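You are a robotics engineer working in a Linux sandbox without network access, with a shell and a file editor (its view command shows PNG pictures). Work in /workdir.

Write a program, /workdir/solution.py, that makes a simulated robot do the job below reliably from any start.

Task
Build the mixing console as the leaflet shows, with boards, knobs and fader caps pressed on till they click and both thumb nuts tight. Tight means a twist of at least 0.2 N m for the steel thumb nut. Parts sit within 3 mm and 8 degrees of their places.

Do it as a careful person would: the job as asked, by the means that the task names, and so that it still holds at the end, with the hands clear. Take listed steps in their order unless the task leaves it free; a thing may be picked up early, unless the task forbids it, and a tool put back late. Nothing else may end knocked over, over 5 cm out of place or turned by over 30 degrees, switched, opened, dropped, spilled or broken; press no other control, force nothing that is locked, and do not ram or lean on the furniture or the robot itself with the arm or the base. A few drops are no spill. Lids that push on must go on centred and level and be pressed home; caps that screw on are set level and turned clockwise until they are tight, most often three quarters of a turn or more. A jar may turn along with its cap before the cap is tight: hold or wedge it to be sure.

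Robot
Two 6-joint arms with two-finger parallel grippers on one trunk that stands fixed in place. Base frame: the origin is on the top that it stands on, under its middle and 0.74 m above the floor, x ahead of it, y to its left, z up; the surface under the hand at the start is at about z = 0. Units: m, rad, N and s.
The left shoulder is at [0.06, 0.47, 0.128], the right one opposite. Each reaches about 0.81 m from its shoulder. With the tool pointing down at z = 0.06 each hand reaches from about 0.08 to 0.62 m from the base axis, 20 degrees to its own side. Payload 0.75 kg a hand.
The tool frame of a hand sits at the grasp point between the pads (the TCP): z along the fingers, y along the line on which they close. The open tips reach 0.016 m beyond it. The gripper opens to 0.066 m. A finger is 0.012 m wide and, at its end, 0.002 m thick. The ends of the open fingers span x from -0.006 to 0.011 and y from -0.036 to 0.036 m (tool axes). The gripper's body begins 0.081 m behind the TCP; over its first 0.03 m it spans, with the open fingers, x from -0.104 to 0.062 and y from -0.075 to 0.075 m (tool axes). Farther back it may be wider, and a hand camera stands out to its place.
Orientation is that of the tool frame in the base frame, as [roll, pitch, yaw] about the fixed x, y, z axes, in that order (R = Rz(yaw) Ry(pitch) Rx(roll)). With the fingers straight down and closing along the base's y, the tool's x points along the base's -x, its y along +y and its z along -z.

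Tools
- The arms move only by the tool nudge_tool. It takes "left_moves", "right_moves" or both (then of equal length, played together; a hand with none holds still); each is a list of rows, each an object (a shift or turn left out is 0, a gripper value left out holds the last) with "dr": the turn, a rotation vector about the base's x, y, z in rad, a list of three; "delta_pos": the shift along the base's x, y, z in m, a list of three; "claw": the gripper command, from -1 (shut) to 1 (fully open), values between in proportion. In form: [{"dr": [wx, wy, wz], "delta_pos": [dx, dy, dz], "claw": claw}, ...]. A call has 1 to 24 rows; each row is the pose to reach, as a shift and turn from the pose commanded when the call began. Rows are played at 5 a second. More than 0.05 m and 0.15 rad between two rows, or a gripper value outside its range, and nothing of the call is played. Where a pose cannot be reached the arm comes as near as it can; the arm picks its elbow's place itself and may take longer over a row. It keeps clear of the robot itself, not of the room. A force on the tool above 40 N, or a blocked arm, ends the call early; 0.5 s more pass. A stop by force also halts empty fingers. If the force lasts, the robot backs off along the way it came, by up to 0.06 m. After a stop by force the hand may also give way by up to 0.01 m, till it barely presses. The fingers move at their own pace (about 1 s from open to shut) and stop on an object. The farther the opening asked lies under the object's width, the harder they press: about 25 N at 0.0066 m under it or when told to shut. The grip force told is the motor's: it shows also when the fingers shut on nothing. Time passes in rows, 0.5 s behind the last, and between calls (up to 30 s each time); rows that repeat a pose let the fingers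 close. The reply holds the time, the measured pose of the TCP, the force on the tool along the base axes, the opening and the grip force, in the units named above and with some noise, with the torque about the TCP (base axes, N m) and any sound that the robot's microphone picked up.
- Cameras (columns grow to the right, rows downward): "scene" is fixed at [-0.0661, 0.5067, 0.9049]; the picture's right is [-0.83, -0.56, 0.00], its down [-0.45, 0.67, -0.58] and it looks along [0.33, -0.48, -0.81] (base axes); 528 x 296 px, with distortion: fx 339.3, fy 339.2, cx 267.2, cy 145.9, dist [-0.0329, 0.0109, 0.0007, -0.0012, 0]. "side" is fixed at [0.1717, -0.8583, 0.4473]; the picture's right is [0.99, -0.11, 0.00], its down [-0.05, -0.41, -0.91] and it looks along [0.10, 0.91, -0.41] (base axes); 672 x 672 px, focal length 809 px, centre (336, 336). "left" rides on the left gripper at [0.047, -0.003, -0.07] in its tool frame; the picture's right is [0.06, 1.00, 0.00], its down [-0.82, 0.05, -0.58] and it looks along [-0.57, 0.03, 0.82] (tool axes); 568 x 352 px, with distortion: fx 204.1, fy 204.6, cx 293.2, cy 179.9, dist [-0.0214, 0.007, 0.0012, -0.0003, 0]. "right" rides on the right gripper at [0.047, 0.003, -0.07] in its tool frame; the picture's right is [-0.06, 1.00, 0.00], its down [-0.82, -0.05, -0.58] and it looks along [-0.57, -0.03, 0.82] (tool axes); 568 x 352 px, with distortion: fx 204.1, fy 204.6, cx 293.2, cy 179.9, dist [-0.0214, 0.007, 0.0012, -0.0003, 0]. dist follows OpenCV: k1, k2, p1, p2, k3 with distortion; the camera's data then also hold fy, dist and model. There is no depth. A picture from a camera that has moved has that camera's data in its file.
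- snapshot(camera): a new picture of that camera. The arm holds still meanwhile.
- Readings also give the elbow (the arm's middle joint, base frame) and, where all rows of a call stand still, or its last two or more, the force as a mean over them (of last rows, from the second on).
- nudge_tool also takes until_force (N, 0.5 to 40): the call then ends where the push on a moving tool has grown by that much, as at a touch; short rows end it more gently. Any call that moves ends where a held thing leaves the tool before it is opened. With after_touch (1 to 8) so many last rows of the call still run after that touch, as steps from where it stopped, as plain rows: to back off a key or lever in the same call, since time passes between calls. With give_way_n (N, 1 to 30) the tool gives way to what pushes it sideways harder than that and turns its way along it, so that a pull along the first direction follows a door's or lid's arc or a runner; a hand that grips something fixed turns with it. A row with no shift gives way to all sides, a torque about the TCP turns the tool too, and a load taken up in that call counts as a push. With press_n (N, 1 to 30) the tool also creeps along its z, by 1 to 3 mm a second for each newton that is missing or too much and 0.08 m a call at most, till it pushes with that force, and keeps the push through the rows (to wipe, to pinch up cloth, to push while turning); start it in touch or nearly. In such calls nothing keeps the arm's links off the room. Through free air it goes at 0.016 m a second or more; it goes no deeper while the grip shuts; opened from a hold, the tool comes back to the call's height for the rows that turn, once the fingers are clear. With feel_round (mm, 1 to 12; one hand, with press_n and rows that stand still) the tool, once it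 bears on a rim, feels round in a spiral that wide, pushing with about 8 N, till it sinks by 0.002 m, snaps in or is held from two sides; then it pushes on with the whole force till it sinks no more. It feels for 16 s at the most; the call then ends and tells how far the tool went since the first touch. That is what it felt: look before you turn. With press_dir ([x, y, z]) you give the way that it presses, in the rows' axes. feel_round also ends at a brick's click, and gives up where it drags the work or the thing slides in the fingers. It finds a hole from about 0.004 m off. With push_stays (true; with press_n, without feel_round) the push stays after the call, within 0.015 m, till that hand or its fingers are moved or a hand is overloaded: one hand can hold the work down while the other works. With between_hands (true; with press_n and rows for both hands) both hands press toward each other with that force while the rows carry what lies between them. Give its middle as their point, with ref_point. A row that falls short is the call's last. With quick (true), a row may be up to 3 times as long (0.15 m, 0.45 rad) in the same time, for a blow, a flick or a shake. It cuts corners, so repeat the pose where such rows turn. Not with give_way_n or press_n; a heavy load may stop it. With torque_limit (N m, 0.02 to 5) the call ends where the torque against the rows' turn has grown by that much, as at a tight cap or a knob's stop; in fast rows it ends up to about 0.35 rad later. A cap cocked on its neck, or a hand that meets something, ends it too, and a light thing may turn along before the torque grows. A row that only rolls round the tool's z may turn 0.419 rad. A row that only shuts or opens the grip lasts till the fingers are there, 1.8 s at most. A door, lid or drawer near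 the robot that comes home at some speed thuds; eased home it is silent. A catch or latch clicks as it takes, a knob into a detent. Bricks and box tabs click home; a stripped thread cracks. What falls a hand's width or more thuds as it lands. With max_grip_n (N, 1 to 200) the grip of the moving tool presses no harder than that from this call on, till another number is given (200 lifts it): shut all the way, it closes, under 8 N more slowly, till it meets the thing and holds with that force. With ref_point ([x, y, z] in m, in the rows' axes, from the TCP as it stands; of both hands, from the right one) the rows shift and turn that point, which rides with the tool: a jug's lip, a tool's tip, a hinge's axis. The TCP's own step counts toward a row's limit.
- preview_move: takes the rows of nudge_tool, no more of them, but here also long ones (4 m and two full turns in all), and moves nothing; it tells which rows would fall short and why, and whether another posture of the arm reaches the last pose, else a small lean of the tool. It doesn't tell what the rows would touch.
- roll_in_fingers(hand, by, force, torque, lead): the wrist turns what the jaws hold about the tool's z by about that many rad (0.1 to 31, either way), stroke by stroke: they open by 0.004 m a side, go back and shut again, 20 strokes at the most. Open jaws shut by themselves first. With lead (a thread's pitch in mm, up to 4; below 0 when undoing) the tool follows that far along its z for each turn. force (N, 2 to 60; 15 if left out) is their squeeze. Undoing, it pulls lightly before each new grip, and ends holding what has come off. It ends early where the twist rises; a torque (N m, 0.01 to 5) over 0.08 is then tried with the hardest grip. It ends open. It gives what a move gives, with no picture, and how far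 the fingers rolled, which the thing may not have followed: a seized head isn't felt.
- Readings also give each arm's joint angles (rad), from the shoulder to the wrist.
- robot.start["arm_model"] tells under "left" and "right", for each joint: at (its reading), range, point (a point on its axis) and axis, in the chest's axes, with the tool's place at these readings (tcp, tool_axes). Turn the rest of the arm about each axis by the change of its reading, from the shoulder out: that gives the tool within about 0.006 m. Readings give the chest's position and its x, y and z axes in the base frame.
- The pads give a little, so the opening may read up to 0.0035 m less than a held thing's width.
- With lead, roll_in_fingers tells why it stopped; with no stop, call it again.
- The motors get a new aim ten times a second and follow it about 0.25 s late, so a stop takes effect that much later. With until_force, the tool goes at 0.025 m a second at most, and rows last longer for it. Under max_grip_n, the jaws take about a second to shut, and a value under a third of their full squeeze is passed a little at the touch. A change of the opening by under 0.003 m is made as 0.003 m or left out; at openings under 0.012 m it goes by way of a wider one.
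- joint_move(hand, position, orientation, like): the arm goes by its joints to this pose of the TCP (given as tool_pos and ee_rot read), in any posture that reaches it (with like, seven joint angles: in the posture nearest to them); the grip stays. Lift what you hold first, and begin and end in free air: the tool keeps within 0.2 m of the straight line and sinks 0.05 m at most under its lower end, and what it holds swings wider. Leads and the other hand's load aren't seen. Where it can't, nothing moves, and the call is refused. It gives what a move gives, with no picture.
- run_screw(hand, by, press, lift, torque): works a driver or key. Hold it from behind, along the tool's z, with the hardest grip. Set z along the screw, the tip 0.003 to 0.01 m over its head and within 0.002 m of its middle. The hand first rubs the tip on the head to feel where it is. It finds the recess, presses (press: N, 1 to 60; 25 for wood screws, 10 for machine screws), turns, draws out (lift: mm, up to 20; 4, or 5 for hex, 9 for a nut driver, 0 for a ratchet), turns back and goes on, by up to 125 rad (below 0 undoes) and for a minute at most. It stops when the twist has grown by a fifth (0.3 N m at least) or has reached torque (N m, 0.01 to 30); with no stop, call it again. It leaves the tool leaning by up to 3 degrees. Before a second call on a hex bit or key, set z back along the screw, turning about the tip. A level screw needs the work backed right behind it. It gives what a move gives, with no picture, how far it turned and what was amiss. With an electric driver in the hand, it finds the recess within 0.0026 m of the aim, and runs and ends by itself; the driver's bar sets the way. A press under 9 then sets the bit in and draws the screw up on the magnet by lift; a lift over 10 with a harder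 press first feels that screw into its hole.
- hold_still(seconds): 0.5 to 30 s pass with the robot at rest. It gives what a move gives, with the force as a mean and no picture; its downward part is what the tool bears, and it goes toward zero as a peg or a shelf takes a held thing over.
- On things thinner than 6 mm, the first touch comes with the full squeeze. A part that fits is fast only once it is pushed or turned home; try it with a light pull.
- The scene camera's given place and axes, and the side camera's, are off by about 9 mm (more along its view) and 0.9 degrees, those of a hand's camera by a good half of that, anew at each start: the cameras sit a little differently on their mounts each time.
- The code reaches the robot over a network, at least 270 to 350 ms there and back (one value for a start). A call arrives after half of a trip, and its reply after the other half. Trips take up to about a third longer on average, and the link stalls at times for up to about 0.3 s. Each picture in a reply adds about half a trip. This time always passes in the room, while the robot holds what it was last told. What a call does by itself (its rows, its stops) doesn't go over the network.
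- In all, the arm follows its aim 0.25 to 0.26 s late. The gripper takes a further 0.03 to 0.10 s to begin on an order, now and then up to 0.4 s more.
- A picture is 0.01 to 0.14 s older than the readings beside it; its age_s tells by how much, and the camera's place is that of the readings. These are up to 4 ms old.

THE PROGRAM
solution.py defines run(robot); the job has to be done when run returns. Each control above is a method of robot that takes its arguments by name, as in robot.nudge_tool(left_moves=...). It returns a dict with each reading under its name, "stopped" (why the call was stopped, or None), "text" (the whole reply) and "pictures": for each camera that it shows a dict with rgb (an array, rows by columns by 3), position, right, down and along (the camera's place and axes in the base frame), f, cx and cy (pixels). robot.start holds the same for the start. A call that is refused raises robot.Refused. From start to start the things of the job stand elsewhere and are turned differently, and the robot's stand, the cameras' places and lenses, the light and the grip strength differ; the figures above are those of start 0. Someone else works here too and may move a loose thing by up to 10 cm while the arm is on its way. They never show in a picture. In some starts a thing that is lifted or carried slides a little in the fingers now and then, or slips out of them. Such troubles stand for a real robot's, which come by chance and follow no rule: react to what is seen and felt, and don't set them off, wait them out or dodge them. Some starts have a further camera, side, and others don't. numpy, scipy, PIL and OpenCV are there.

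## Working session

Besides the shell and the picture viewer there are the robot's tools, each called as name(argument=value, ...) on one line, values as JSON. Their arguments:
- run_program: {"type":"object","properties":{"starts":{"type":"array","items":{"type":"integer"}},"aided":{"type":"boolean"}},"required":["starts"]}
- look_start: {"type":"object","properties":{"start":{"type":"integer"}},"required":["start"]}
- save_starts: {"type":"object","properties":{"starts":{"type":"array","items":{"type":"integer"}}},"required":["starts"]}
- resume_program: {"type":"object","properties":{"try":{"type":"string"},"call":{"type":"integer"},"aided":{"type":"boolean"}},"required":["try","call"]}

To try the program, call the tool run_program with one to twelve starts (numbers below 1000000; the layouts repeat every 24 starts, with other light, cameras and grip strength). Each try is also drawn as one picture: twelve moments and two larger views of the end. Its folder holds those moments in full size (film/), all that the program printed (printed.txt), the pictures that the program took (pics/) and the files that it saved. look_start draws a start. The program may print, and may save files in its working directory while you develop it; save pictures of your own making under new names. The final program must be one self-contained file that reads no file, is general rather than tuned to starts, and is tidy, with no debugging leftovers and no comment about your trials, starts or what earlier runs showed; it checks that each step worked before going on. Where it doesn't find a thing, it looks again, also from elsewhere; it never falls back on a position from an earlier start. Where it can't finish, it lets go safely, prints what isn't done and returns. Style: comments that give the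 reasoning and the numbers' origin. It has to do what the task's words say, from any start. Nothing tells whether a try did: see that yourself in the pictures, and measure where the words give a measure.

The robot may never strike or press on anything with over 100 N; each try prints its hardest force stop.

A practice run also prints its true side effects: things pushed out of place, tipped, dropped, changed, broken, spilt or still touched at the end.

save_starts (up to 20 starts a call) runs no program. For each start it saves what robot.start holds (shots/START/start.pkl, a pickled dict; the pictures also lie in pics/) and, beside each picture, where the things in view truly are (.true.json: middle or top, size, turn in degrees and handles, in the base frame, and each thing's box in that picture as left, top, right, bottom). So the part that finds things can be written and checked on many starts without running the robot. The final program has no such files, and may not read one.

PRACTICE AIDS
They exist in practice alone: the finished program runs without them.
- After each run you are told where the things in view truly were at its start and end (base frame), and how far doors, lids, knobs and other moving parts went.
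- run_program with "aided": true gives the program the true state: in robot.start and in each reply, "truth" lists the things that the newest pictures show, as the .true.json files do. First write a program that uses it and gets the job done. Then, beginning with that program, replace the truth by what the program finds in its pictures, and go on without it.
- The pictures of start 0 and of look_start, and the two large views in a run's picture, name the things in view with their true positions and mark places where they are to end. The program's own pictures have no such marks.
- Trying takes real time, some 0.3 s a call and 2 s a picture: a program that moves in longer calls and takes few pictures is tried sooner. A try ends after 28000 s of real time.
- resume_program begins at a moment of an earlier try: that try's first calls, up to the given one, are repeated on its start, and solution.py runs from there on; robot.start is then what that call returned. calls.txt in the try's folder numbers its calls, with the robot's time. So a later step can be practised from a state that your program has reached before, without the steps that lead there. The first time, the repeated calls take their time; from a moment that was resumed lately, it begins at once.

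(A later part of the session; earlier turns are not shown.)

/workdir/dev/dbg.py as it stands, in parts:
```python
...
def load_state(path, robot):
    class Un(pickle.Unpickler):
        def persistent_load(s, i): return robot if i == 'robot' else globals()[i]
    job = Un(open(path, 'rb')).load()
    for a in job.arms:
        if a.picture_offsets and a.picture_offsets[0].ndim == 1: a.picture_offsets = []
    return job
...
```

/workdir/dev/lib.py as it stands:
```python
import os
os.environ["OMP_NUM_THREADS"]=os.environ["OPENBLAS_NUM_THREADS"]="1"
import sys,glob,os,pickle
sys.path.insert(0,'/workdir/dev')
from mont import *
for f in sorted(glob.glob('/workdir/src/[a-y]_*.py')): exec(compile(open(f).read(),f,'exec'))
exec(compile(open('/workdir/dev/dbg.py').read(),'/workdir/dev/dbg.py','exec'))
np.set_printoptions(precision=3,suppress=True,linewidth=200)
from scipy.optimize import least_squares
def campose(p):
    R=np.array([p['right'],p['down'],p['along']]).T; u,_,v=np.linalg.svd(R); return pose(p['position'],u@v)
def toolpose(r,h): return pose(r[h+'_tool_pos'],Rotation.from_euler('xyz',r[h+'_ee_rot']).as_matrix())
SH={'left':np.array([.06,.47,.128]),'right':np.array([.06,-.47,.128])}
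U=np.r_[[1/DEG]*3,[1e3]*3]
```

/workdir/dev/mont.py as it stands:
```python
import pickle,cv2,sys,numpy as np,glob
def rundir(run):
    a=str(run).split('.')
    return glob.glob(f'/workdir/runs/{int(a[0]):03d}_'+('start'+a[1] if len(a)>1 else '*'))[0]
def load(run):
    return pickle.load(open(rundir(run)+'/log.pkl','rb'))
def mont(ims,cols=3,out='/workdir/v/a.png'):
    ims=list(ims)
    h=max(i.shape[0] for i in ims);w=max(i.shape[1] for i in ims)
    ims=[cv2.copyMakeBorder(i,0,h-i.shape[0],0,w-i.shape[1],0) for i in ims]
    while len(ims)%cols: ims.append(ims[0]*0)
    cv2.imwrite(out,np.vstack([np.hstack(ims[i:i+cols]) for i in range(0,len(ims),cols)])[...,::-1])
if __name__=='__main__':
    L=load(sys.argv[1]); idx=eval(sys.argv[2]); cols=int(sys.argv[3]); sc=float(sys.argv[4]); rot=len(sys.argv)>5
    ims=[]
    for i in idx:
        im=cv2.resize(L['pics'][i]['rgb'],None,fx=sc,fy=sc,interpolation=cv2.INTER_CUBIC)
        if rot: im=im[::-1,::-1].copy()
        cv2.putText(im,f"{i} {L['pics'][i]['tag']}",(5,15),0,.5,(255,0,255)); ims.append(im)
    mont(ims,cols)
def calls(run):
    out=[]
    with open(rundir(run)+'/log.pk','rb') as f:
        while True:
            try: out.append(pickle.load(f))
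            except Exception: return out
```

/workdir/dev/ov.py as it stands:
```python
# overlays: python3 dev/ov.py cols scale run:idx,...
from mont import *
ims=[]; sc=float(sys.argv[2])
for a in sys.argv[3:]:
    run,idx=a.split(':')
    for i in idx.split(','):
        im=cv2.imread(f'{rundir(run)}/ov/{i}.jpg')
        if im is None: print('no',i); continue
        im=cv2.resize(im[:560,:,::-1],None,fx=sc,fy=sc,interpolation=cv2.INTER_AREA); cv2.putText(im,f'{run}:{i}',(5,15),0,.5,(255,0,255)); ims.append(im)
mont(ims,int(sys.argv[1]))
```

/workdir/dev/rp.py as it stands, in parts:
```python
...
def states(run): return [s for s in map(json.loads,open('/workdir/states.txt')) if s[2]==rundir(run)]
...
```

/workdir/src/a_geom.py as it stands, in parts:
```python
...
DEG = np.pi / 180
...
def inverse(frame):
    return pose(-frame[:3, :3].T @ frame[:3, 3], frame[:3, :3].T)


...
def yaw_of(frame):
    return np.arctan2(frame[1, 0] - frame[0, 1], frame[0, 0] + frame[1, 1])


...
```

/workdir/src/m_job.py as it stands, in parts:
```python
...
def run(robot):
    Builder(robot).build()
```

View /workdir/v/a.png

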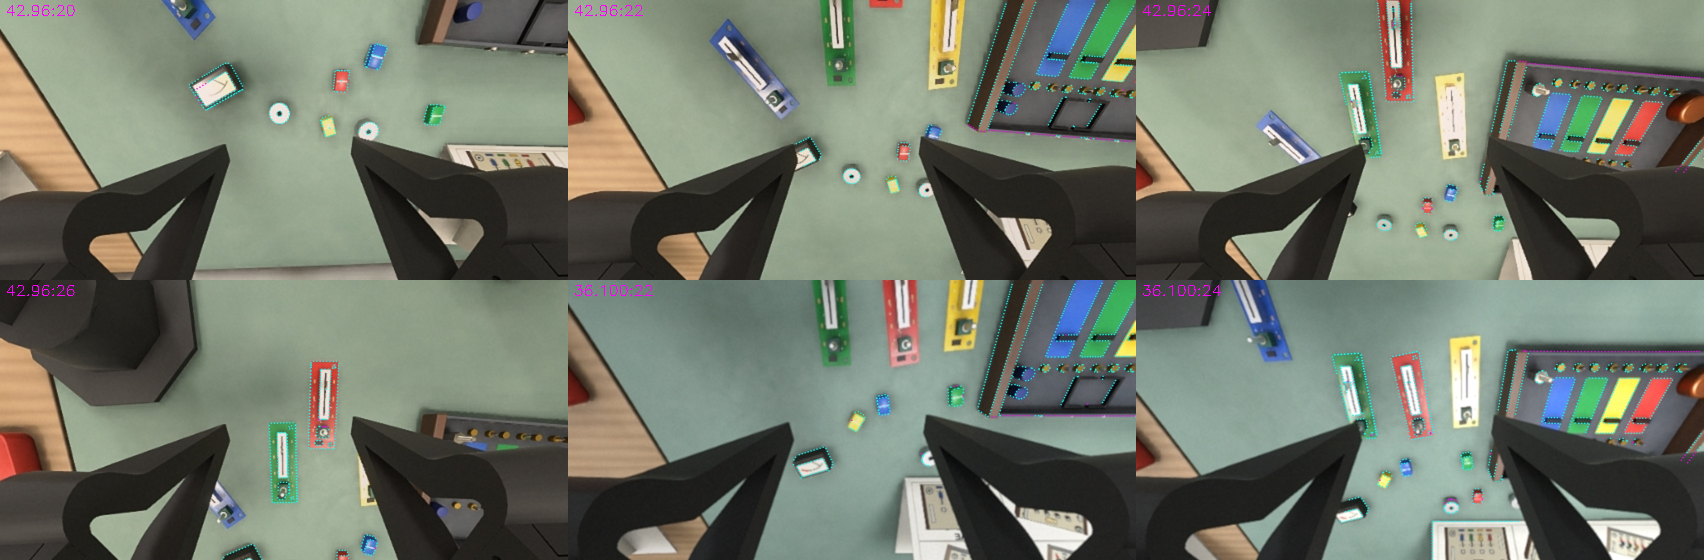

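```bash
cd /workdir/dev && python3 - <<'E'
from lib import *
R=collections.defaultdict(list)
for s in map(json.loads,open('/workdir/states.txt')):
    if s[4]=='meter' and int(s[2].split('/')[-1][:3])>=21:
        try: j=load_state(f'{s[2]}/st/{s[3]}.pk',None)
        except Exception as e: continue
        r=inverse(j.case.pose)@j.leaflet.pose; st=int(s[2].split('start')[1])
        R[st%24].append(f"{s[2].split('/')[-1][1:3]}:{r[0,3]*1e3:.0f},{r[1,3]*1e3:.0f},{yaw_of(r)/DEG:.0f}")
for k in sorted(R): print(k,*R[k],sep='  ')
E
cd ..; ./nt 42.96 0 50 'look.*leaflet' | grep -oE '^[0-9]+|leaflet [0-9./]+ [0-9.]+' | tr '\n' ' '; cd dev;  python3 ov.py 3 0.5 42.96:14 42.96:16 42.96:18 42.96:33 42.96:35 42.96:37
```

```text
0  36:-158,184,3  42:-158,183,3
1  21:75,228,-13  24:75,228,-13  30:75,228,-13  36:75,228,-13
2  21:88,208,10  30:89,208,9  36:88,207,9
3  26:253,499,91  36:44,236,6  42:43,237,6
4  21:10,196,0  30:9,192,-0  36:9,192,-0
5  21:-85,192,-9  30:-85,190,-9  38:-84,193,-9
6  21:104,133,-5  24:104,134,-5  30:104,134,-5  38:104,133,-5
7  21:115,166,-6  38:115,166,-6
8  30:-12,251,9  38:-12,252,9
9  21:36,164,6  30:35,163,6  38:35,164,6
10  38:89,226,6
11  21:-96,179,5  30:-95,178,5  38:-96,178,5
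12  30:90,201,-10  38:90,200,-11
13  24:-43,173,-8  30:-43,173,-8  38:-43,173,-8
14  21:-262,522,-85  24:-21,149,-3  30:-21,149,-3  38:-21,149,-3  42:-21,149,-3
15  21:-3,196,-3  30:-3,196,-3  38:-3,196,-3
16  24:90,192,-10  36:89,192,-10
17  24:-15,251,4  36:-15,250,4
18  24:-58,143,-2  36:-58,143,-2
19  36:126,204,13
20  21:99,162,-3  36:100,162,-3
21  24:81,176,-2  36:81,175,-2
22  21:9,228,13  36:8,228,13
23  38:-75,299,-7  41:-335,118,178  41:-74,299,-7  42:-74,299,-7  42:-75,299,-7  42:-74,299,-7
16 leaflet 0.97/98 54.6 18 leaflet 1.00/37 0.8 33 leaflet 1.00/150 2.1 35 leaflet 0.96/110 0.7 37 leaflet 1.00/68 0.4 39 leaflet 1.00/78 0.2 43 leaflet 1.00/89 1.2 
```

View /workdir/v/a.png

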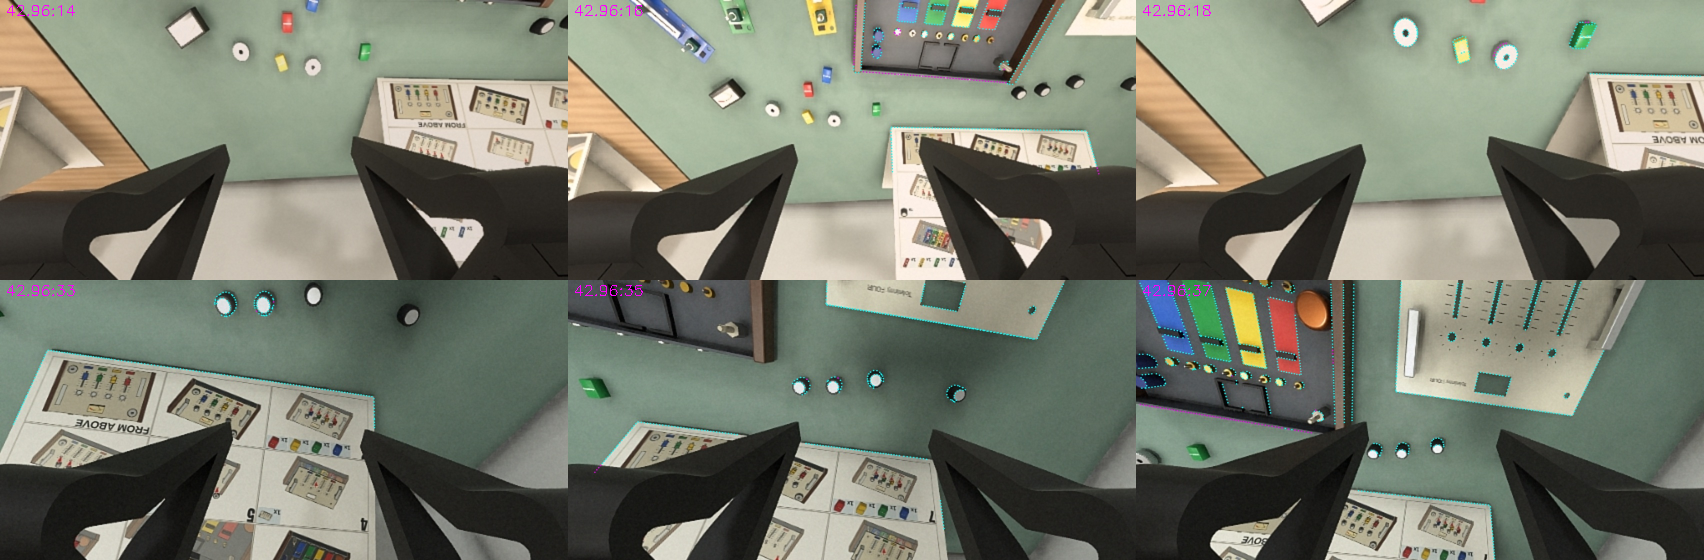

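```bash
cd /workdir && ./mkrel && diff solution.py old/solution_run40.py; cp solution.py old/solution_run43.py
```

```text
2238 solution.py
1157,1158c1157
<     # A coarse search misses details, and a hole shows only the mat.
<     groups = [group[1:] for group in groups if group[0] > 0.02 * groups[0][0] and bareness(tint(group[2])) < 0.3]
---
>     groups = [group[1:] for group in groups if group[0] > 0.02 * groups[0][0]]  # a coarse search misses details
1204,1206d1202
< # One pale straight edge, such as the faceplate's, matches up to 60 points of the leaflet's outline;
< # the card's foot together with its ends matches about 100.
< LEAST_MATCHES = {"leaflet": 75}
1408,1409c1404
<             enough = fit.share > 0.7 and fit.share * fit.count > LEAST_MATCHES.get(part.kind, 0)
<             if enough and self.is_free(arm, part, fit.frame, level):
---
>             if fit.share > 0.7 and self.is_free(arm, part, fit.frame, level):
1809d1803
<             part.found = False  # so that it and its neighbours are looked at anew
```

run_program(starts=[287,124,125,126,127,128,129,130,131,132,133,134])

```text
start 287: the program ran to its end; ended at 1531 s after 800 calls; force stops 0; side effects: none; picture: runs/043_start287/film.png
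truly, at the start (base frame, m): console case middle [0.218, 0.017, 0.024], turned 96.0 degrees; needle meter middle [0.007, 0.243, 0.011], turned 67.0 degrees; faceplate middle [0.217, -0.297, 0.014], turned 94.0 degrees; red channel board middle [0.208, 0.264, 0.016], turned 98.0 degrees; yellow channel board middle [0.205, 0.198, 0.016], turned 86.0 degrees; green channel board middle [0.201, 0.324, 0.016], turned 87.0 degrees; blue channel board middle [0.234, 0.416, 0.016], turned 85.0 degrees; steel thumb nut middle [0.012, 0.135, 0.007], turned 62.0 degrees; steel thumb nut middle [-0.053, 0.237, 0.007], turned 67.0 degrees; red fader cap middle [0.066, 0.182, 0.007], turned 85.0 degrees; console knob middle [-0.018, -0.107, 0.009], turned 71.0 degrees; yellow fader cap middle [0.072, 0.339, 0.007], turned 96.0 degrees; console knob middle [0.065, -0.323, 0.009], turned 82.0 degrees; green fader cap middle [0.063, 0.22, 0.007], turned 112.0 degrees; console knob middle [0.055, -0.152, 0.009], turned 67.0 degrees; blue fader cap middle [0.065, 0.272, 0.007], turned 65.0 degrees
truly, at the end (base frame, m): console case middle [0.216, 0.017, 0.024], turned 97.0 degrees; needle meter middle [0.159, 0.01, 0.017], turned 97.0 degrees; faceplate middle [0.217, 0.017, 0.042], turned 97.0 degrees; red channel board middle [0.242, -0.04, 0.028], turned 97.0 degrees; yellow channel board middle [0.237, 0.0, 0.028], turned 97.0 degrees; green channel board middle [0.232, 0.039, 0.028], turned 97.0 degrees; blue channel board middle [0.227, 0.079, 0.028], turned 97.0 degrees; steel thumb nut middle [0.262, 0.124, 0.037], turned 65.0 degrees; steel thumb nut middle [0.171, -0.089, 0.037], turned 114.0 degrees; red fader cap middle [0.264, -0.037, 0.039], turned 97.0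 degrees; console knob middle [0.205, -0.004, 0.041], turned 58.0 degrees; yellow fader cap middle [0.259, 0.002, 0.039], turned -83.0 degrees; console knob middle [0.195, 0.075, 0.041], turned -67.0 degrees; green fader cap middle [0.254, 0.042, 0.039], turned 97.0 degrees; console knob middle [0.21, -0.044, 0.041], turned 48.0 degrees; blue fader cap middle [0.249, 0.082, 0.039], turned 97.0 degrees
Setback: the meter isn't under the hand.
The console is built.

start 124: the program ran to its end; ended at 1601 s after 836 calls; force stops 0; side effects: none; picture: runs/043_start124/film.png
truly, at the start (base frame, m): console case middle [0.295, 0.036, 0.024], turned -93.0 degrees; needle meter middle [0.435, -0.332, 0.011], turned -75.0 degrees; faceplate middle [0.267, 0.367, 0.014], turned -93.0 degrees; red channel board middle [0.256, -0.206, 0.016], turned -83.0 degrees; yellow channel board middle [0.243, -0.141, 0.016], turned -88.0 degrees; green channel board middle [0.253, -0.282, 0.016], turned -90.0 degrees; blue channel board middle [0.147, -0.364, 0.016], turned -91.0 degrees; steel thumb nut middle [0.43, -0.047, 0.007], turned -98.0 degrees; steel thumb nut middle [0.435, -0.159, 0.007], turned -72.0 degrees; red fader cap middle [0.419, -0.116, 0.007], turned -95.0 degrees; console knob middle [0.445, 0.205, 0.009], turned -57.0 degrees; yellow fader cap middle [0.376, -0.263, 0.007], turned -123.0 degrees; console knob middle [0.535, 0.333, 0.009], turned -84.0 degrees; green fader cap middle [0.349, -0.135, 0.007], turned -82.0 degrees; console knob middle [0.458, 0.306, 0.009], turned -91.0 degrees; blue fader cap middle [0.355, -0.227, 0.007], turned -84.0 degrees
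truly, at the end (base frame, m): console case middle [0.295, 0.036, 0.024], turned -93.0 degrees; needle meter middle [0.352, 0.033, 0.017], turned -93.0 degrees; faceplate middle [0.296, 0.036, 0.042], turned -93.0 degrees; red channel board middle [0.28, 0.097, 0.028], turned -93.0 degrees; yellow channel board middle [0.278, 0.057, 0.028], turned -93.0 degrees; green channel board middle [0.276, 0.017, 0.028], turned -93.0 degrees; blue channel board middle [0.274, -0.023, 0.028], turned -93.0 degrees; steel thumb nut middle [0.232, -0.061, 0.037], turned -130.0 degrees; steel thumb nut middle [0.358, 0.133, 0.037], turned -40.0 degrees; red fader cap middle [0.258, 0.098, 0.039], turned -93.0 degrees; console knob middle [0.312, 0.096, 0.041], turned -82.0 degrees; yellow fader cap middle [0.256, 0.058, 0.039], turned -93.0 degrees; console knob middle [0.306, -0.025, 0.041], turned -140.0 degrees; green fader cap middle [0.254, 0.018, 0.039], turned -93.0 degrees; console knob middle [0.31, 0.055, 0.041], turned -122.0 degrees; blue fader cap middle [0.252, -0.022, 0.039], turned -93.0 degrees
The console is built.

start 125: the program ran to its end; ended at 1404 s after 724 calls; force stops 0; side effects: none; picture: runs/043_start125/film.png
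truly, at the start (base frame, m): console case middle [0.29, 0.045, 0.024], turned -92.0 degrees; needle meter middle [0.419, -0.321, 0.011], turned -112.0 degrees; faceplate middle [0.252, 0.343, 0.014], turned -95.0 degrees; red channel board middle [0.234, -0.212, 0.016], turned -97.0 degrees; yellow channel board middle [0.229, -0.148, 0.016], turned -88.0 degrees; green channel board middle [0.215, -0.278, 0.016], turned -81.0 degrees; blue channel board middle [0.259, -0.354, 0.016], turned -75.0 degrees; steel thumb nut middle [0.408, -0.154, 0.007], turned -89.0 degrees; steel thumb nut middle [0.463, -0.179, 0.007], turned -66.0 degrees; red fader cap middle [0.321, -0.17, 0.007], turned -107.0 degrees; console knob middle [0.413, 0.151, 0.009], turned -89.0 degrees; yellow fader cap middle [0.464, -0.24, 0.007], turned -89.0 degrees; console knob middle [0.439, 0.366, 0.009], turned -78.0 degrees; green fader cap middle [0.371, -0.114, 0.007], turned -87.0 degrees; console knob middle [0.399, 0.212, 0.009], turned -85.0 degrees; blue fader cap middle [0.371, -0.257, 0.007], turned -121.0 degrees
truly, at the end (base frame, m): console case middle [0.289, 0.045, 0.024], turned -91.0 degrees; needle meter middle [0.348, 0.044, 0.017], turned -91.0 degrees; faceplate middle [0.29, 0.046, 0.042], turned -91.0 degrees; red channel board middle [0.273, 0.105, 0.028], turned -91.0 degrees; yellow channel board middle [0.272, 0.065, 0.028], turned -91.0 degrees; green channel board middle [0.271, 0.025, 0.028], turned -91.0 degrees; blue channel board middle [0.27, -0.014, 0.028], turned -91.0 degrees; steel thumb nut middle [0.229, -0.054, 0.037], turned -138.0 degrees; steel thumb nut middle [0.35, 0.144, 0.037], turned -38.0 degrees; red fader cap middle [0.251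, 0.106, 0.039], turned -91.0 degrees; console knob middle [0.305, 0.105, 0.041], turned -88.0 degrees; yellow fader cap middle [0.25, 0.066, 0.039], turned -92.0 degrees; console knob middle [0.302, -0.015, 0.041], turned -132.0 degrees; green fader cap middle [0.249, 0.026, 0.039], turned -91.0 degrees; console knob middle [0.304, 0.065, 0.041], turned -116.0 degrees; blue fader cap middle [0.248, -0.014, 0.039], turned -92.0 degrees
The console is built.

start 126: the program ran to its end; ended at 1512 s after 789 calls; force stops 0; side effects: none; picture: runs/043_start126/film.png
truly, at the start (base frame, m): console case middle [0.323, 0.03, 0.024], turned -91.0 degrees; needle meter middle [0.345, -0.373, 0.011], turned -97.0 degrees; faceplate middle [0.268, 0.343, 0.014], turned -94.0 degrees; red channel board middle [0.14, -0.073, 0.016], turned -65.0 degrees; yellow channel board middle [0.194, -0.173, 0.016], turned -84.0 degrees; green channel board middle [0.251, -0.268, 0.016], turned -74.0 degrees; blue channel board middle [0.163, -0.368, 0.016], turned -93.0 degrees; steel thumb nut middle [0.39, -0.172, 0.007], turned -110.0 degrees; steel thumb nut middle [0.392, -0.256, 0.007], turned -100.0 degrees; red fader cap middle [0.283, -0.19, 0.007], turned -92.0 degrees; console knob middle [0.451, 0.208, 0.009], turned -59.0 degrees; yellow fader cap middle [0.338, -0.3, 0.007], turned -118.0 degrees; console knob middle [0.52, 0.29, 0.009], turned -96.0 degrees; green fader cap middle [0.317, -0.145, 0.007], turned -94.0 degrees; console knob middle [0.39, 0.222, 0.009], turned -96.0 degrees; blue fader cap middle [0.342, -0.18, 0.007], turned -99.0 degrees
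truly, at the end (base frame, m): console case middle [0.323, 0.03, 0.024], turned -91.0 degrees; needle meter middle [0.381, 0.03, 0.017], turned -91.0 degrees; faceplate middle [0.322, 0.031, 0.042], turned -91.0 degrees; red channel board middle [0.306, 0.091, 0.028], turned -91.0 degrees; yellow channel board middle [0.305, 0.051, 0.028], turned -91.0 degrees; green channel board middle [0.305, 0.011, 0.028], turned -91.0 degrees; blue channel board middle [0.304, -0.029, 0.028], turned -91.0 degrees; steel thumb nut middle [0.263, -0.069, 0.037], turned -129.0 degrees; steel thumb nut middle [0.382, 0.13, 0.037], turned -34.0 degrees; red fader cap middle [0.284, 0.091, 0.039], turned -91.0 degrees; console knob middle [0.337, 0.05, 0.041], turned -87.0 degrees; yellow fader cap middle [0.283, 0.051, 0.039], turned -91.0 degrees; console knob middle [0.336, -0.03, 0.041], turned -133.0 degrees; green fader cap middle [0.283, 0.011, 0.039], turned -91.0 degrees; console knob middle [0.338, 0.09, 0.041], turned -119.0 degrees; blue fader cap middle [0.282, -0.029, 0.039], turned -91.0 degrees
The console is built.

start 127: the program ran to its end; ended at 1396 s after 751 calls; force stops 0; side effects: none; picture: runs/043_start127/film.png
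truly, at the start (base frame, m): console case middle [0.27, -0.005, 0.024], turned -87.0 degrees; needle meter middle [0.466, -0.386, 0.011], turned -113.0 degrees; faceplate middle [0.246, 0.305, 0.014], turned -104.0 degrees; red channel board middle [0.116, -0.179, 0.016], turned -87.0 degrees; yellow channel board middle [0.251, -0.239, 0.016], turned -103.0 degrees; green channel board middle [0.186, -0.321, 0.016], turned -87.0 degrees; blue channel board middle [0.238, -0.432, 0.016], turned -100.0 degrees; steel thumb nut middle [0.393, -0.194, 0.007], turned -82.0 degrees; steel thumb nut middle [0.393, -0.312, 0.007], turned -107.0 degrees; red fader cap middle [0.384, -0.252, 0.007], turned -77.0 degrees; console knob middle [0.462, 0.135, 0.009], turned -98.0 degrees; yellow fader cap middle [0.31, -0.332, 0.007], turned -96.0 degrees; console knob middle [0.465, 0.293, 0.009], turned -102.0 degrees; green fader cap middle [0.343, -0.188, 0.007], turned -103.0 degrees; console knob middle [0.399, 0.223, 0.009], turned -126.0 degrees; blue fader cap middle [0.277, -0.172, 0.007], turned -65.0 degrees
truly, at the end (base frame, m): console case middle [0.267, -0.005, 0.024], turned -87.0 degrees; needle meter middle [0.325, -0.001, 0.017], turned -87.0 degrees; faceplate middle [0.267, -0.005, 0.042], turned -87.0 degrees; red channel board middle [0.246, 0.054, 0.028], turned -87.0 degrees; yellow channel board middle [0.248, 0.014, 0.028], turned -87.0 degrees; green channel board middle [0.25, -0.026, 0.028], turned -87.0 degrees; blue channel board middle [0.252, -0.066, 0.028], turned -87.0 degrees; steel thumb nut middle [0.215, -0.108, 0.037], turned -96.0 degrees; steel thumb nut middle [0.32, 0.098, 0.037], turned 178.0 degrees; red fader cap middle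 [0.224, 0.053, 0.039], turned -87.0 degrees; console knob middle [0.278, 0.056, 0.041], turned -115.0 degrees; yellow fader cap middle [0.226, 0.013, 0.039], turned -87.0 degrees; console knob middle [0.284, -0.064, 0.041], turned -158.0 degrees; green fader cap middle [0.228, -0.027, 0.039], turned -87.0 degrees; console knob middle [0.28, 0.016, 0.041], turned -152.0 degrees; blue fader cap middle [0.23, -0.067, 0.039], turned -87.0 degrees
The console is built.

start 128: the program ran to its end; ended at 1462 s after 758 calls; force stops 0; side effects: none; picture: runs/043_start128/film.png
truly, at the start (base frame, m): console case middle [0.238, 0.037, 0.024], turned -95.0 degrees; needle meter middle [0.452, -0.347, 0.011], turned -84.0 degrees; faceplate middle [0.261, 0.349, 0.014], turned -99.0 degrees; red channel board middle [0.195, -0.213, 0.016], turned -95.0 degrees; yellow channel board middle [0.212, -0.155, 0.016], turned -95.0 degrees; green channel board middle [0.18, -0.271, 0.016], turned -87.0 degrees; blue channel board middle [0.26, -0.377, 0.016], turned -94.0 degrees; steel thumb nut middle [0.401, -0.099, 0.007], turned -105.0 degrees; steel thumb nut middle [0.4, -0.253, 0.007], turned -69.0 degrees; red fader cap middle [0.43, -0.187, 0.007], turned -105.0 degrees; console knob middle [0.395, 0.172, 0.009], turned -60.0 degrees; yellow fader cap middle [0.238, -0.318, 0.007], turned -56.0 degrees; console knob middle [0.517, 0.329, 0.009], turned -59.0 degrees; green fader cap middle [0.309, -0.139, 0.007], turned -101.0 degrees; console knob middle [0.435, 0.305, 0.009], turned -94.0 degrees; blue fader cap middle [0.353, -0.133, 0.007], turned -117.0 degrees
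truly, at the end (base frame, m): console case middle [0.238, 0.037, 0.024], turned -95.0 degrees; needle meter middle [0.296, 0.032, 0.017], turned -95.0 degrees; faceplate middle [0.239, 0.037, 0.042], turned -95.0 degrees; red channel board middle [0.225, 0.098, 0.028], turned -95.0 degrees; yellow channel board middle [0.222, 0.059, 0.028], turned -95.0 degrees; green channel board middle [0.218, 0.019, 0.028], turned -95.0 degrees; blue channel board middle [0.215, -0.021, 0.028], turned -95.0 degrees; steel thumb nut middle [0.171, -0.057, 0.037], turned -89.0 degrees; steel thumb nut middle [0.305, 0.131, 0.037], turned -10.0 degrees; red fader cap middle [0.204, 0.1, 0.039], turned -95.0 degrees; console knob middle [0.257, 0.096, 0.041], turned -89.0 degrees; yellow fader cap middle [0.2, 0.061, 0.039], turned 85.0 degrees; console knob middle [0.247, -0.024, 0.041], turned -114.0 degrees; green fader cap middle [0.196, 0.021, 0.039], turned -95.0 degrees; console knob middle [0.25, 0.016, 0.041], turned -137.0 degrees; blue fader cap middle [0.193, -0.019, 0.039], turned -95.0 degrees
The console is built.

start 129: the program ran to its end; ended at 1570 s after 813 calls; force stops 0; side effects: none; picture: runs/043_start129/film.png
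truly, at the start (base frame, m): console case middle [0.299, 0.042, 0.024], turned -90.0 degrees; needle meter middle [0.405, -0.349, 0.011], turned -63.0 degrees; faceplate middle [0.255, 0.344, 0.014], turned -108.0 degrees; red channel board middle [0.239, -0.199, 0.016], turned -90.0 degrees; yellow channel board middle [0.244, -0.14, 0.016], turned -87.0 degrees; green channel board middle [0.228, -0.273, 0.016], turned -95.0 degrees; blue channel board middle [0.284, -0.375, 0.016], turned -70.0 degrees; steel thumb nut middle [0.387, -0.139, 0.007], turned -98.0 degrees; steel thumb nut middle [0.39, -0.223, 0.007], turned -112.0 degrees; red fader cap middle [0.342, -0.191, 0.007], turned -76.0 degrees; console knob middle [0.399, 0.238, 0.009], turned -105.0 degrees; yellow fader cap middle [0.323, -0.296, 0.007], turned -105.0 degrees; console knob middle [0.51, 0.316, 0.009], turned -67.0 degrees; green fader cap middle [0.345, -0.148, 0.007], turned -98.0 degrees; console knob middle [0.444, 0.312, 0.009], turned -89.0 degrees; blue fader cap middle [0.339, -0.226, 0.007], turned -88.0 degrees
truly, at the end (base frame, m): console case middle [0.299, 0.043, 0.024], turned -89.0 degrees; needle meter middle [0.357, 0.043, 0.017], turned -89.0 degrees; faceplate middle [0.299, 0.042, 0.042], turned -89.0 degrees; red channel board middle [0.28, 0.103, 0.028], turned -89.0 degrees; yellow channel board middle [0.281, 0.063, 0.028], turned -89.0 degrees; green channel board middle [0.281, 0.023, 0.028], turned -89.0 degrees; blue channel board middle [0.282, -0.017, 0.028], turned -89.0 degrees; steel thumb nut middle [0.242, -0.058, 0.037], turned -95.0 degrees; steel thumb nut middle [0.356, 0.144, 0.037], turned -80.0 degrees; red fader cap middle [0.258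, 0.102, 0.039], turned -90.0 degrees; console knob middle [0.312, 0.103, 0.041], turned -121.0 degrees; yellow fader cap middle [0.259, 0.062, 0.039], turned -89.0 degrees; console knob middle [0.313, 0.023, 0.041], turned -102.0 degrees; green fader cap middle [0.259, 0.022, 0.039], turned -89.0 degrees; console knob middle [0.313, 0.063, 0.041], turned -119.0 degrees; blue fader cap middle [0.26, -0.018, 0.039], turned -89.0 degrees
Setback: the yellow board isn't under the hand.
The console is built.

start 130: the program ran to its end; ended at 1410 s after 757 calls; force stops 0; side effects: none; picture: runs/043_start130/film.png
truly, at the start (base frame, m): console case middle [0.265, 0.037, 0.024], turned -88.0 degrees; needle meter middle [0.354, -0.335, 0.011], turned -94.0 degrees; faceplate middle [0.24, 0.348, 0.014], turned -108.0 degrees; red channel board middle [0.237, -0.204, 0.016], turned -95.0 degrees; yellow channel board middle [0.261, -0.136, 0.016], turned -92.0 degrees; green channel board middle [0.216, -0.277, 0.016], turned -95.0 degrees; blue channel board middle [0.193, -0.367, 0.016], turned -73.0 degrees; steel thumb nut middle [0.422, -0.177, 0.007], turned -87.0 degrees; steel thumb nut middle [0.404, -0.278, 0.007], turned -70.0 degrees; red fader cap middle [0.401, -0.061, 0.007], turned -53.0 degrees; console knob middle [0.409, 0.228, 0.009], turned -107.0 degrees; yellow fader cap middle [0.33, -0.192, 0.007], turned -66.0 degrees; console knob middle [0.405, 0.378, 0.009], turned -57.0 degrees; green fader cap middle [0.357, -0.154, 0.007], turned -89.0 degrees; console knob middle [0.447, 0.306, 0.009], turned -115.0 degrees; blue fader cap middle [0.3, -0.273, 0.007], turned -92.0 degrees
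truly, at the end (base frame, m): console case middle [0.264, 0.037, 0.024], turned -88.0 degrees; needle meter middle [0.322, 0.039, 0.017], turned -88.0 degrees; faceplate middle [0.264, 0.037, 0.042], turned -88.0 degrees; red channel board middle [0.244, 0.096, 0.028], turned -88.0 degrees; yellow channel board middle [0.245, 0.056, 0.028], turned -88.0 degrees; green channel board middle [0.247, 0.016, 0.028], turned -88.0 degrees; blue channel board middle [0.248, -0.024, 0.028], turned -88.0 degrees; steel thumb nut middle [0.209, -0.065, 0.037], turned -141.0 degrees; steel thumb nut middle [0.319, 0.139, 0.037], turned -10.0 degrees; red fader cap middle [0.222, 0.096, 0.039], turned -89.0 degrees; console knob middle [0.276, 0.097, 0.041], turned -131.0 degrees; yellow fader cap middle [0.223, 0.056, 0.039], turned -88.0 degrees; console knob middle [0.28, -0.022, 0.041], turned -113.0 degrees; green fader cap middle [0.225, 0.016, 0.039], turned -89.0 degrees; console knob middle [0.279, 0.018, 0.041], turned -164.0 degrees; blue fader cap middle [0.226, -0.024, 0.039], turned -88.0 degrees
The console is built.

start 131: the program ran to its end; ended at 1473 s after 780 calls; force stops 0; side effects: none; picture: runs/043_start131/film.png
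truly, at the start (base frame, m): console case middle [0.296, 0.024, 0.024], turned -91.0 degrees; needle meter middle [0.41, -0.299, 0.011], turned -67.0 degrees; faceplate middle [0.24, 0.341, 0.014], turned -107.0 degrees; red channel board middle [0.232, -0.214, 0.016], turned -89.0 degrees; yellow channel board middle [0.244, -0.158, 0.016], turned -88.0 degrees; green channel board middle [0.241, -0.28, 0.016], turned -85.0 degrees; blue channel board middle [0.177, -0.37, 0.016], turned -104.0 degrees; steel thumb nut middle [0.469, -0.151, 0.007], turned -80.0 degrees; steel thumb nut middle [0.42, -0.149, 0.007], turned -114.0 degrees; red fader cap middle [0.409, -0.205, 0.007], turned -114.0 degrees; console knob middle [0.429, 0.225, 0.009], turned -58.0 degrees; yellow fader cap middle [0.359, -0.274, 0.007], turned -84.0 degrees; console knob middle [0.436, 0.353, 0.009], turned -115.0 degrees; green fader cap middle [0.346, -0.151, 0.007], turned -76.0 degrees; console knob middle [0.402, 0.27, 0.009], turned -92.0 degrees; blue fader cap middle [0.339, -0.22, 0.007], turned -58.0 degrees
truly, at the end (base frame, m): console case middle [0.296, 0.024, 0.024], turned -91.0 degrees; needle meter middle [0.353, 0.023, 0.017], turned -91.0 degrees; faceplate middle [0.296, 0.024, 0.042], turned -91.0 degrees; red channel board middle [0.279, 0.085, 0.028], turned -91.0 degrees; yellow channel board middle [0.278, 0.045, 0.028], turned -91.0 degrees; green channel board middle [0.277, 0.005, 0.028], turned -91.0 degrees; blue channel board middle [0.276, -0.035, 0.028], turned -91.0 degrees; steel thumb nut middle [0.356, 0.123, 0.037], turned -42.0 degrees; steel thumb nut middle [0.236, -0.074, 0.037], turned -107.0 degrees; red fader cap middle [0.257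, 0.085, 0.039], turned -92.0 degrees; console knob middle [0.311, 0.084, 0.041], turned -85.0 degrees; yellow fader cap middle [0.256, 0.045, 0.039], turned -91.0 degrees; console knob middle [0.309, 0.004, 0.041], turned -164.0 degrees; green fader cap middle [0.255, 0.005, 0.039], turned -92.0 degrees; console knob middle [0.31, 0.044, 0.041], turned -120.0 degrees; blue fader cap middle [0.254, -0.035, 0.039], turned -92.0 degrees
The console is built.

start 132: the program ran to its end; ended at 1375 s after 728 calls; force stops 0; side effects: none; picture: runs/043_start132/film.png
truly, at the start (base frame, m): console case middle [0.303, 0.037, 0.024], turned -82.0 degrees; needle meter middle [0.452, -0.325, 0.011], turned -107.0 degrees; faceplate middle [0.25, 0.348, 0.014], turned -88.0 degrees; red channel board middle [0.232, -0.206, 0.016], turned -89.0 degrees; yellow channel board middle [0.114, -0.043, 0.016], turned -108.0 degrees; green channel board middle [0.213, -0.262, 0.016], turned -91.0 degrees; blue channel board middle [0.174, -0.368, 0.016], turned -95.0 degrees; steel thumb nut middle [0.429, -0.178, 0.007], turned -68.0 degrees; steel thumb nut middle [0.463, -0.228, 0.007], turned -62.0 degrees; red fader cap middle [0.263, -0.147, 0.007], turned -95.0 degrees; console knob middle [0.461, 0.189, 0.009], turned -82.0 degrees; yellow fader cap middle [0.34, -0.283, 0.007], turned -117.0 degrees; console knob middle [0.418, 0.4, 0.009], turned -66.0 degrees; green fader cap middle [0.361, -0.137, 0.007], turned -117.0 degrees; console knob middle [0.432, 0.256, 0.009], turned -78.0 degrees; blue fader cap middle [0.35, -0.209, 0.007], turned -87.0 degrees
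truly, at the end (base frame, m): console case middle [0.302, 0.037, 0.024], turned -81.0 degrees; needle meter middle [0.36, 0.046, 0.017], turned -81.0 degrees; faceplate middle [0.302, 0.037, 0.042], turned -81.0 degrees; red channel board middle [0.276, 0.094, 0.028], turned -82.0 degrees; yellow channel board middle [0.281, 0.054, 0.028], turned -82.0 degrees; green channel board middle [0.287, 0.015, 0.028], turned -82.0 degrees; blue channel board middle [0.293, -0.025, 0.028], turned -81.0 degrees; steel thumb nut middle [0.26, -0.07, 0.037], turned -120.0 degrees; steel thumb nut middle [0.345, 0.145, 0.037], turned -21.0 degrees; red fader cap middle [0.254, 0.091, 0.039], turned -82.0 degrees; console knob middle [0.307, 0.098, 0.041], turned -94.0 degrees; yellow fader cap middle [0.26, 0.051, 0.039], turned -82.0 degrees; console knob middle [0.325, -0.02, 0.041], turned -103.0 degrees; green fader cap middle [0.266, 0.011, 0.039], turned -81.0 degrees; console knob middle [0.313, 0.059, 0.041], turned -100.0 degrees; blue fader cap middle [0.272, -0.028, 0.039], turned -81.0 degrees
The console is built.

start 133: the program ran to its end; ended at 1396 s after 744 calls; force stops 0; side effects: none; picture: runs/043_start133/film.png
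truly, at the start (base frame, m): console case middle [0.29, -0.023, 0.024], turned -87.0 degrees; needle meter middle [0.423, -0.4, 0.011], turned -122.0 degrees; faceplate middle [0.252, 0.256, 0.014], turned -87.0 degrees; red channel board middle [0.181, -0.26, 0.016], turned -91.0 degrees; yellow channel board middle [0.128, -0.158, 0.016], turned -84.0 degrees; green channel board middle [0.223, -0.328, 0.016], turned -83.0 degrees; blue channel board middle [0.224, -0.407, 0.016], turned -73.0 degrees; steel thumb nut middle [0.44, -0.229, 0.007], turned -84.0 degrees; steel thumb nut middle [0.488, -0.276, 0.007], turned -88.0 degrees; red fader cap middle [0.349, -0.228, 0.007], turned -96.0 degrees; console knob middle [0.411, 0.072, 0.009], turned -103.0 degrees; yellow fader cap middle [0.44, -0.296, 0.007], turned -54.0 degrees; console knob middle [0.489, 0.285, 0.009], turned -107.0 degrees; green fader cap middle [0.351, -0.187, 0.007], turned -110.0 degrees; console knob middle [0.376, 0.248, 0.009], turned -101.0 degrees; blue fader cap middle [0.384, -0.307, 0.007], turned -86.0 degrees
truly, at the end (base frame, m): console case middle [0.29, -0.023, 0.024], turned -87.0 degrees; needle meter middle [0.348, -0.02, 0.017], turned -87.0 degrees; faceplate middle [0.289, -0.023, 0.042], turned -87.0 degrees; red channel board middle [0.269, 0.036, 0.028], turned -87.0 degrees; yellow channel board middle [0.271, -0.004, 0.028], turned -87.0 degrees; green channel board middle [0.273, -0.044, 0.028], turned -87.0 degrees; blue channel board middle [0.275, -0.084, 0.028], turned -87.0 degrees; steel thumb nut middle [0.237, -0.126, 0.037], turned -69.0 degrees; steel thumb nut middle [0.342, 0.08, 0.037], turned -85.0 degrees; red fader cap middle [0.247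, 0.035, 0.039], turned -87.0 degrees; console knob middle [0.301, 0.038, 0.041], turned -125.0 degrees; yellow fader cap middle [0.249, -0.005, 0.039], turned -87.0 degrees; console knob middle [0.307, -0.082, 0.041], turned -152.0 degrees; green fader cap middle [0.251, -0.045, 0.039], turned -87.0 degrees; console knob middle [0.303, -0.002, 0.041], turned -115.0 degrees; blue fader cap middle [0.253, -0.085, 0.039], turned -87.0 degrees
The console is built.

start 134: the program ran to its end; ended at 1564 s after 818 calls; force stops 0; side effects: none; picture: runs/043_start134/film.png
truly, at the start (base frame, m): console case middle [0.327, -0.011, 0.024], turned -81.0 degrees; needle meter middle [0.427, -0.347, 0.011], turned -62.0 degrees; faceplate middle [0.244, 0.296, 0.014], turned -67.0 degrees; red channel board middle [0.127, -0.233, 0.016], turned -128.0 degrees; yellow channel board middle [0.264, -0.205, 0.016], turned -91.0 degrees; green channel board middle [0.259, -0.276, 0.016], turned -101.0 degrees; blue channel board middle [0.289, -0.367, 0.016], turned -96.0 degrees; steel thumb nut middle [0.404, -0.187, 0.007], turned -92.0 degrees; steel thumb nut middle [0.518, -0.231, 0.007], turned -65.0 degrees; red fader cap middle [0.393, -0.254, 0.007], turned -105.0 degrees; console knob middle [0.407, 0.168, 0.009], turned -108.0 degrees; yellow fader cap middle [0.459, -0.276, 0.007], turned -103.0 degrees; console knob middle [0.422, 0.365, 0.009], turned -63.0 degrees; green fader cap middle [0.356, -0.182, 0.007], turned -95.0 degrees; console knob middle [0.399, 0.216, 0.009], turned -79.0 degrees; blue fader cap middle [0.364, -0.306, 0.007], turned -105.0 degrees
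truly, at the end (base frame, m): console case middle [0.328, -0.01, 0.024], turned -81.0 degrees; needle meter middle [0.385, -0.001, 0.017], turned -81.0 degrees; faceplate middle [0.329, -0.01, 0.042], turned -81.0 degrees; red channel board middle [0.301, 0.046, 0.028], turned -81.0 degrees; yellow channel board middle [0.307, 0.007, 0.028], turned -81.0 degrees; green channel board middle [0.314, -0.033, 0.028], turned -81.0 degrees; blue channel board middle [0.32, -0.072, 0.028], turned -81.0 degrees; steel thumb nut middle [0.287, -0.118, 0.037], turned -160.0 degrees; steel thumb nut middle [0.37, 0.098, 0.037], turned -26.0 degrees; red fader cap middle [0.279, 0.043, 0.039], turned -81.0 degrees; console knob middle [0.333, 0.051, 0.041], turned -110.0 degrees; yellow fader cap middle [0.286, 0.003, 0.039], turned -82.0 degrees; console knob middle [0.352, -0.067, 0.041], turned -105.0 degrees; green fader cap middle [0.292, -0.036, 0.039], turned -81.0 degrees; console knob middle [0.339, 0.012, 0.041], turned -96.0 degrees; blue fader cap middle [0.298, -0.076, 0.039], turned -81.0 degrees
Setback: the nut isn't in its place.
Setback: the fingers didn't get the nut.
Setback: the fingers didn't get the nut.
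The console is built.
```

```bash
cd /workdir; d=runs/043_start134; head -3 $d/calls.txt | cut -c1-200; grep -n -i -E "stopp|left the|thud|heard" $d/calls.txt | cut -c1-200 | head; ls $d/pics | grep png | sed 's/.png//' | awk -F_ '$1>230 && $1<560' | tr '\n' ' '
```

```text
1 0.3 s snapshot
2 1.5 s snapshot
3 4.6 s nudge_tool
232_right 235_left 239_left 245_left 249_left 251_left 253_left 260_left 271_left 274_right 278_right 286_right 295_right 297_right 299_right 300_right 302_right 305_right 310_right 318_right 324_left 336_right 341_right 347_right 351_right 364_left 370_right 373_right 378_right 382_right 384_right 391_right 398_right 400_right 403_right 406_right 412_right 418_right 426_right 429_right 437_right 441_right 444_right 449_right 469_right 490_right 493_right 497_right 502_right 507_right 509_right 516_right 524_right 527_left 529_left 532_left 540_left 543_left 548_left 551_left 558_left 
```

View /workdir/runs/043_start134/film.png

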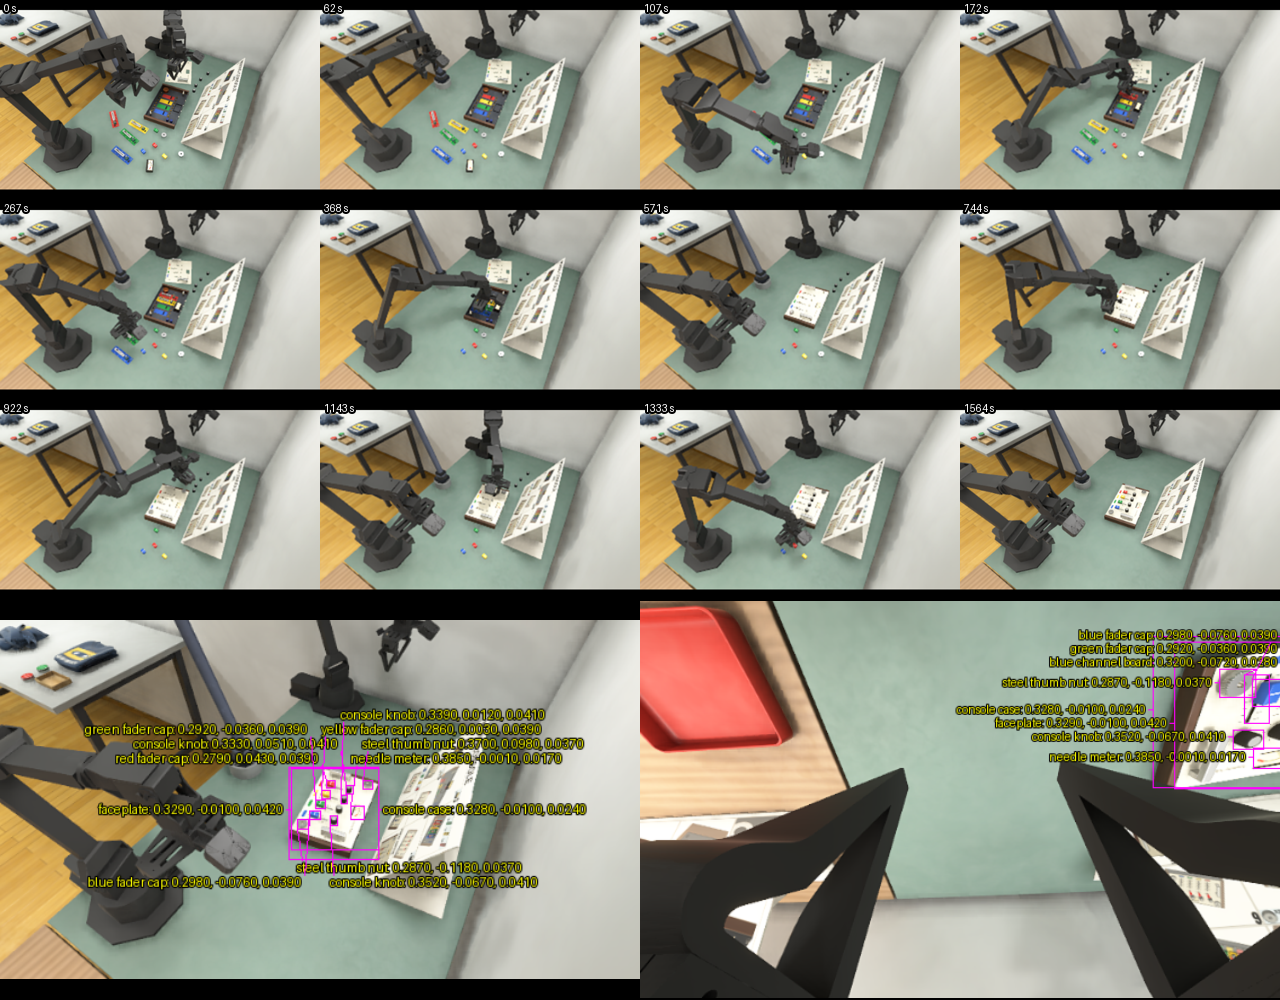

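```bash
cd /workdir/dev && cat > pv.py <<'E'
# pv.py run.start from to cols scale : the program's own pictures
from mont import *
import os
d=rundir(sys.argv[1]); a,b,c=map(int,sys.argv[2:5]); sc=float(sys.argv[5]); ims=[]
for f in sorted(glob.glob(d+'/pics/*.png')):
    n=os.path.basename(f)[:-4]
    if a<=int(n.split('_')[0])<=b:
        im=cv2.resize(cv2.imread(f)[...,::-1],None,fx=sc,fy=sc,interpolation=cv2.INTER_AREA); cv2.putText(im,n,(4,14),0,.5,(255,0,255)); ims.append(im)
mont(ims,c)
E
python3 pv.py 43.134 286 398 5 0.62
```

```text
(no output)
```

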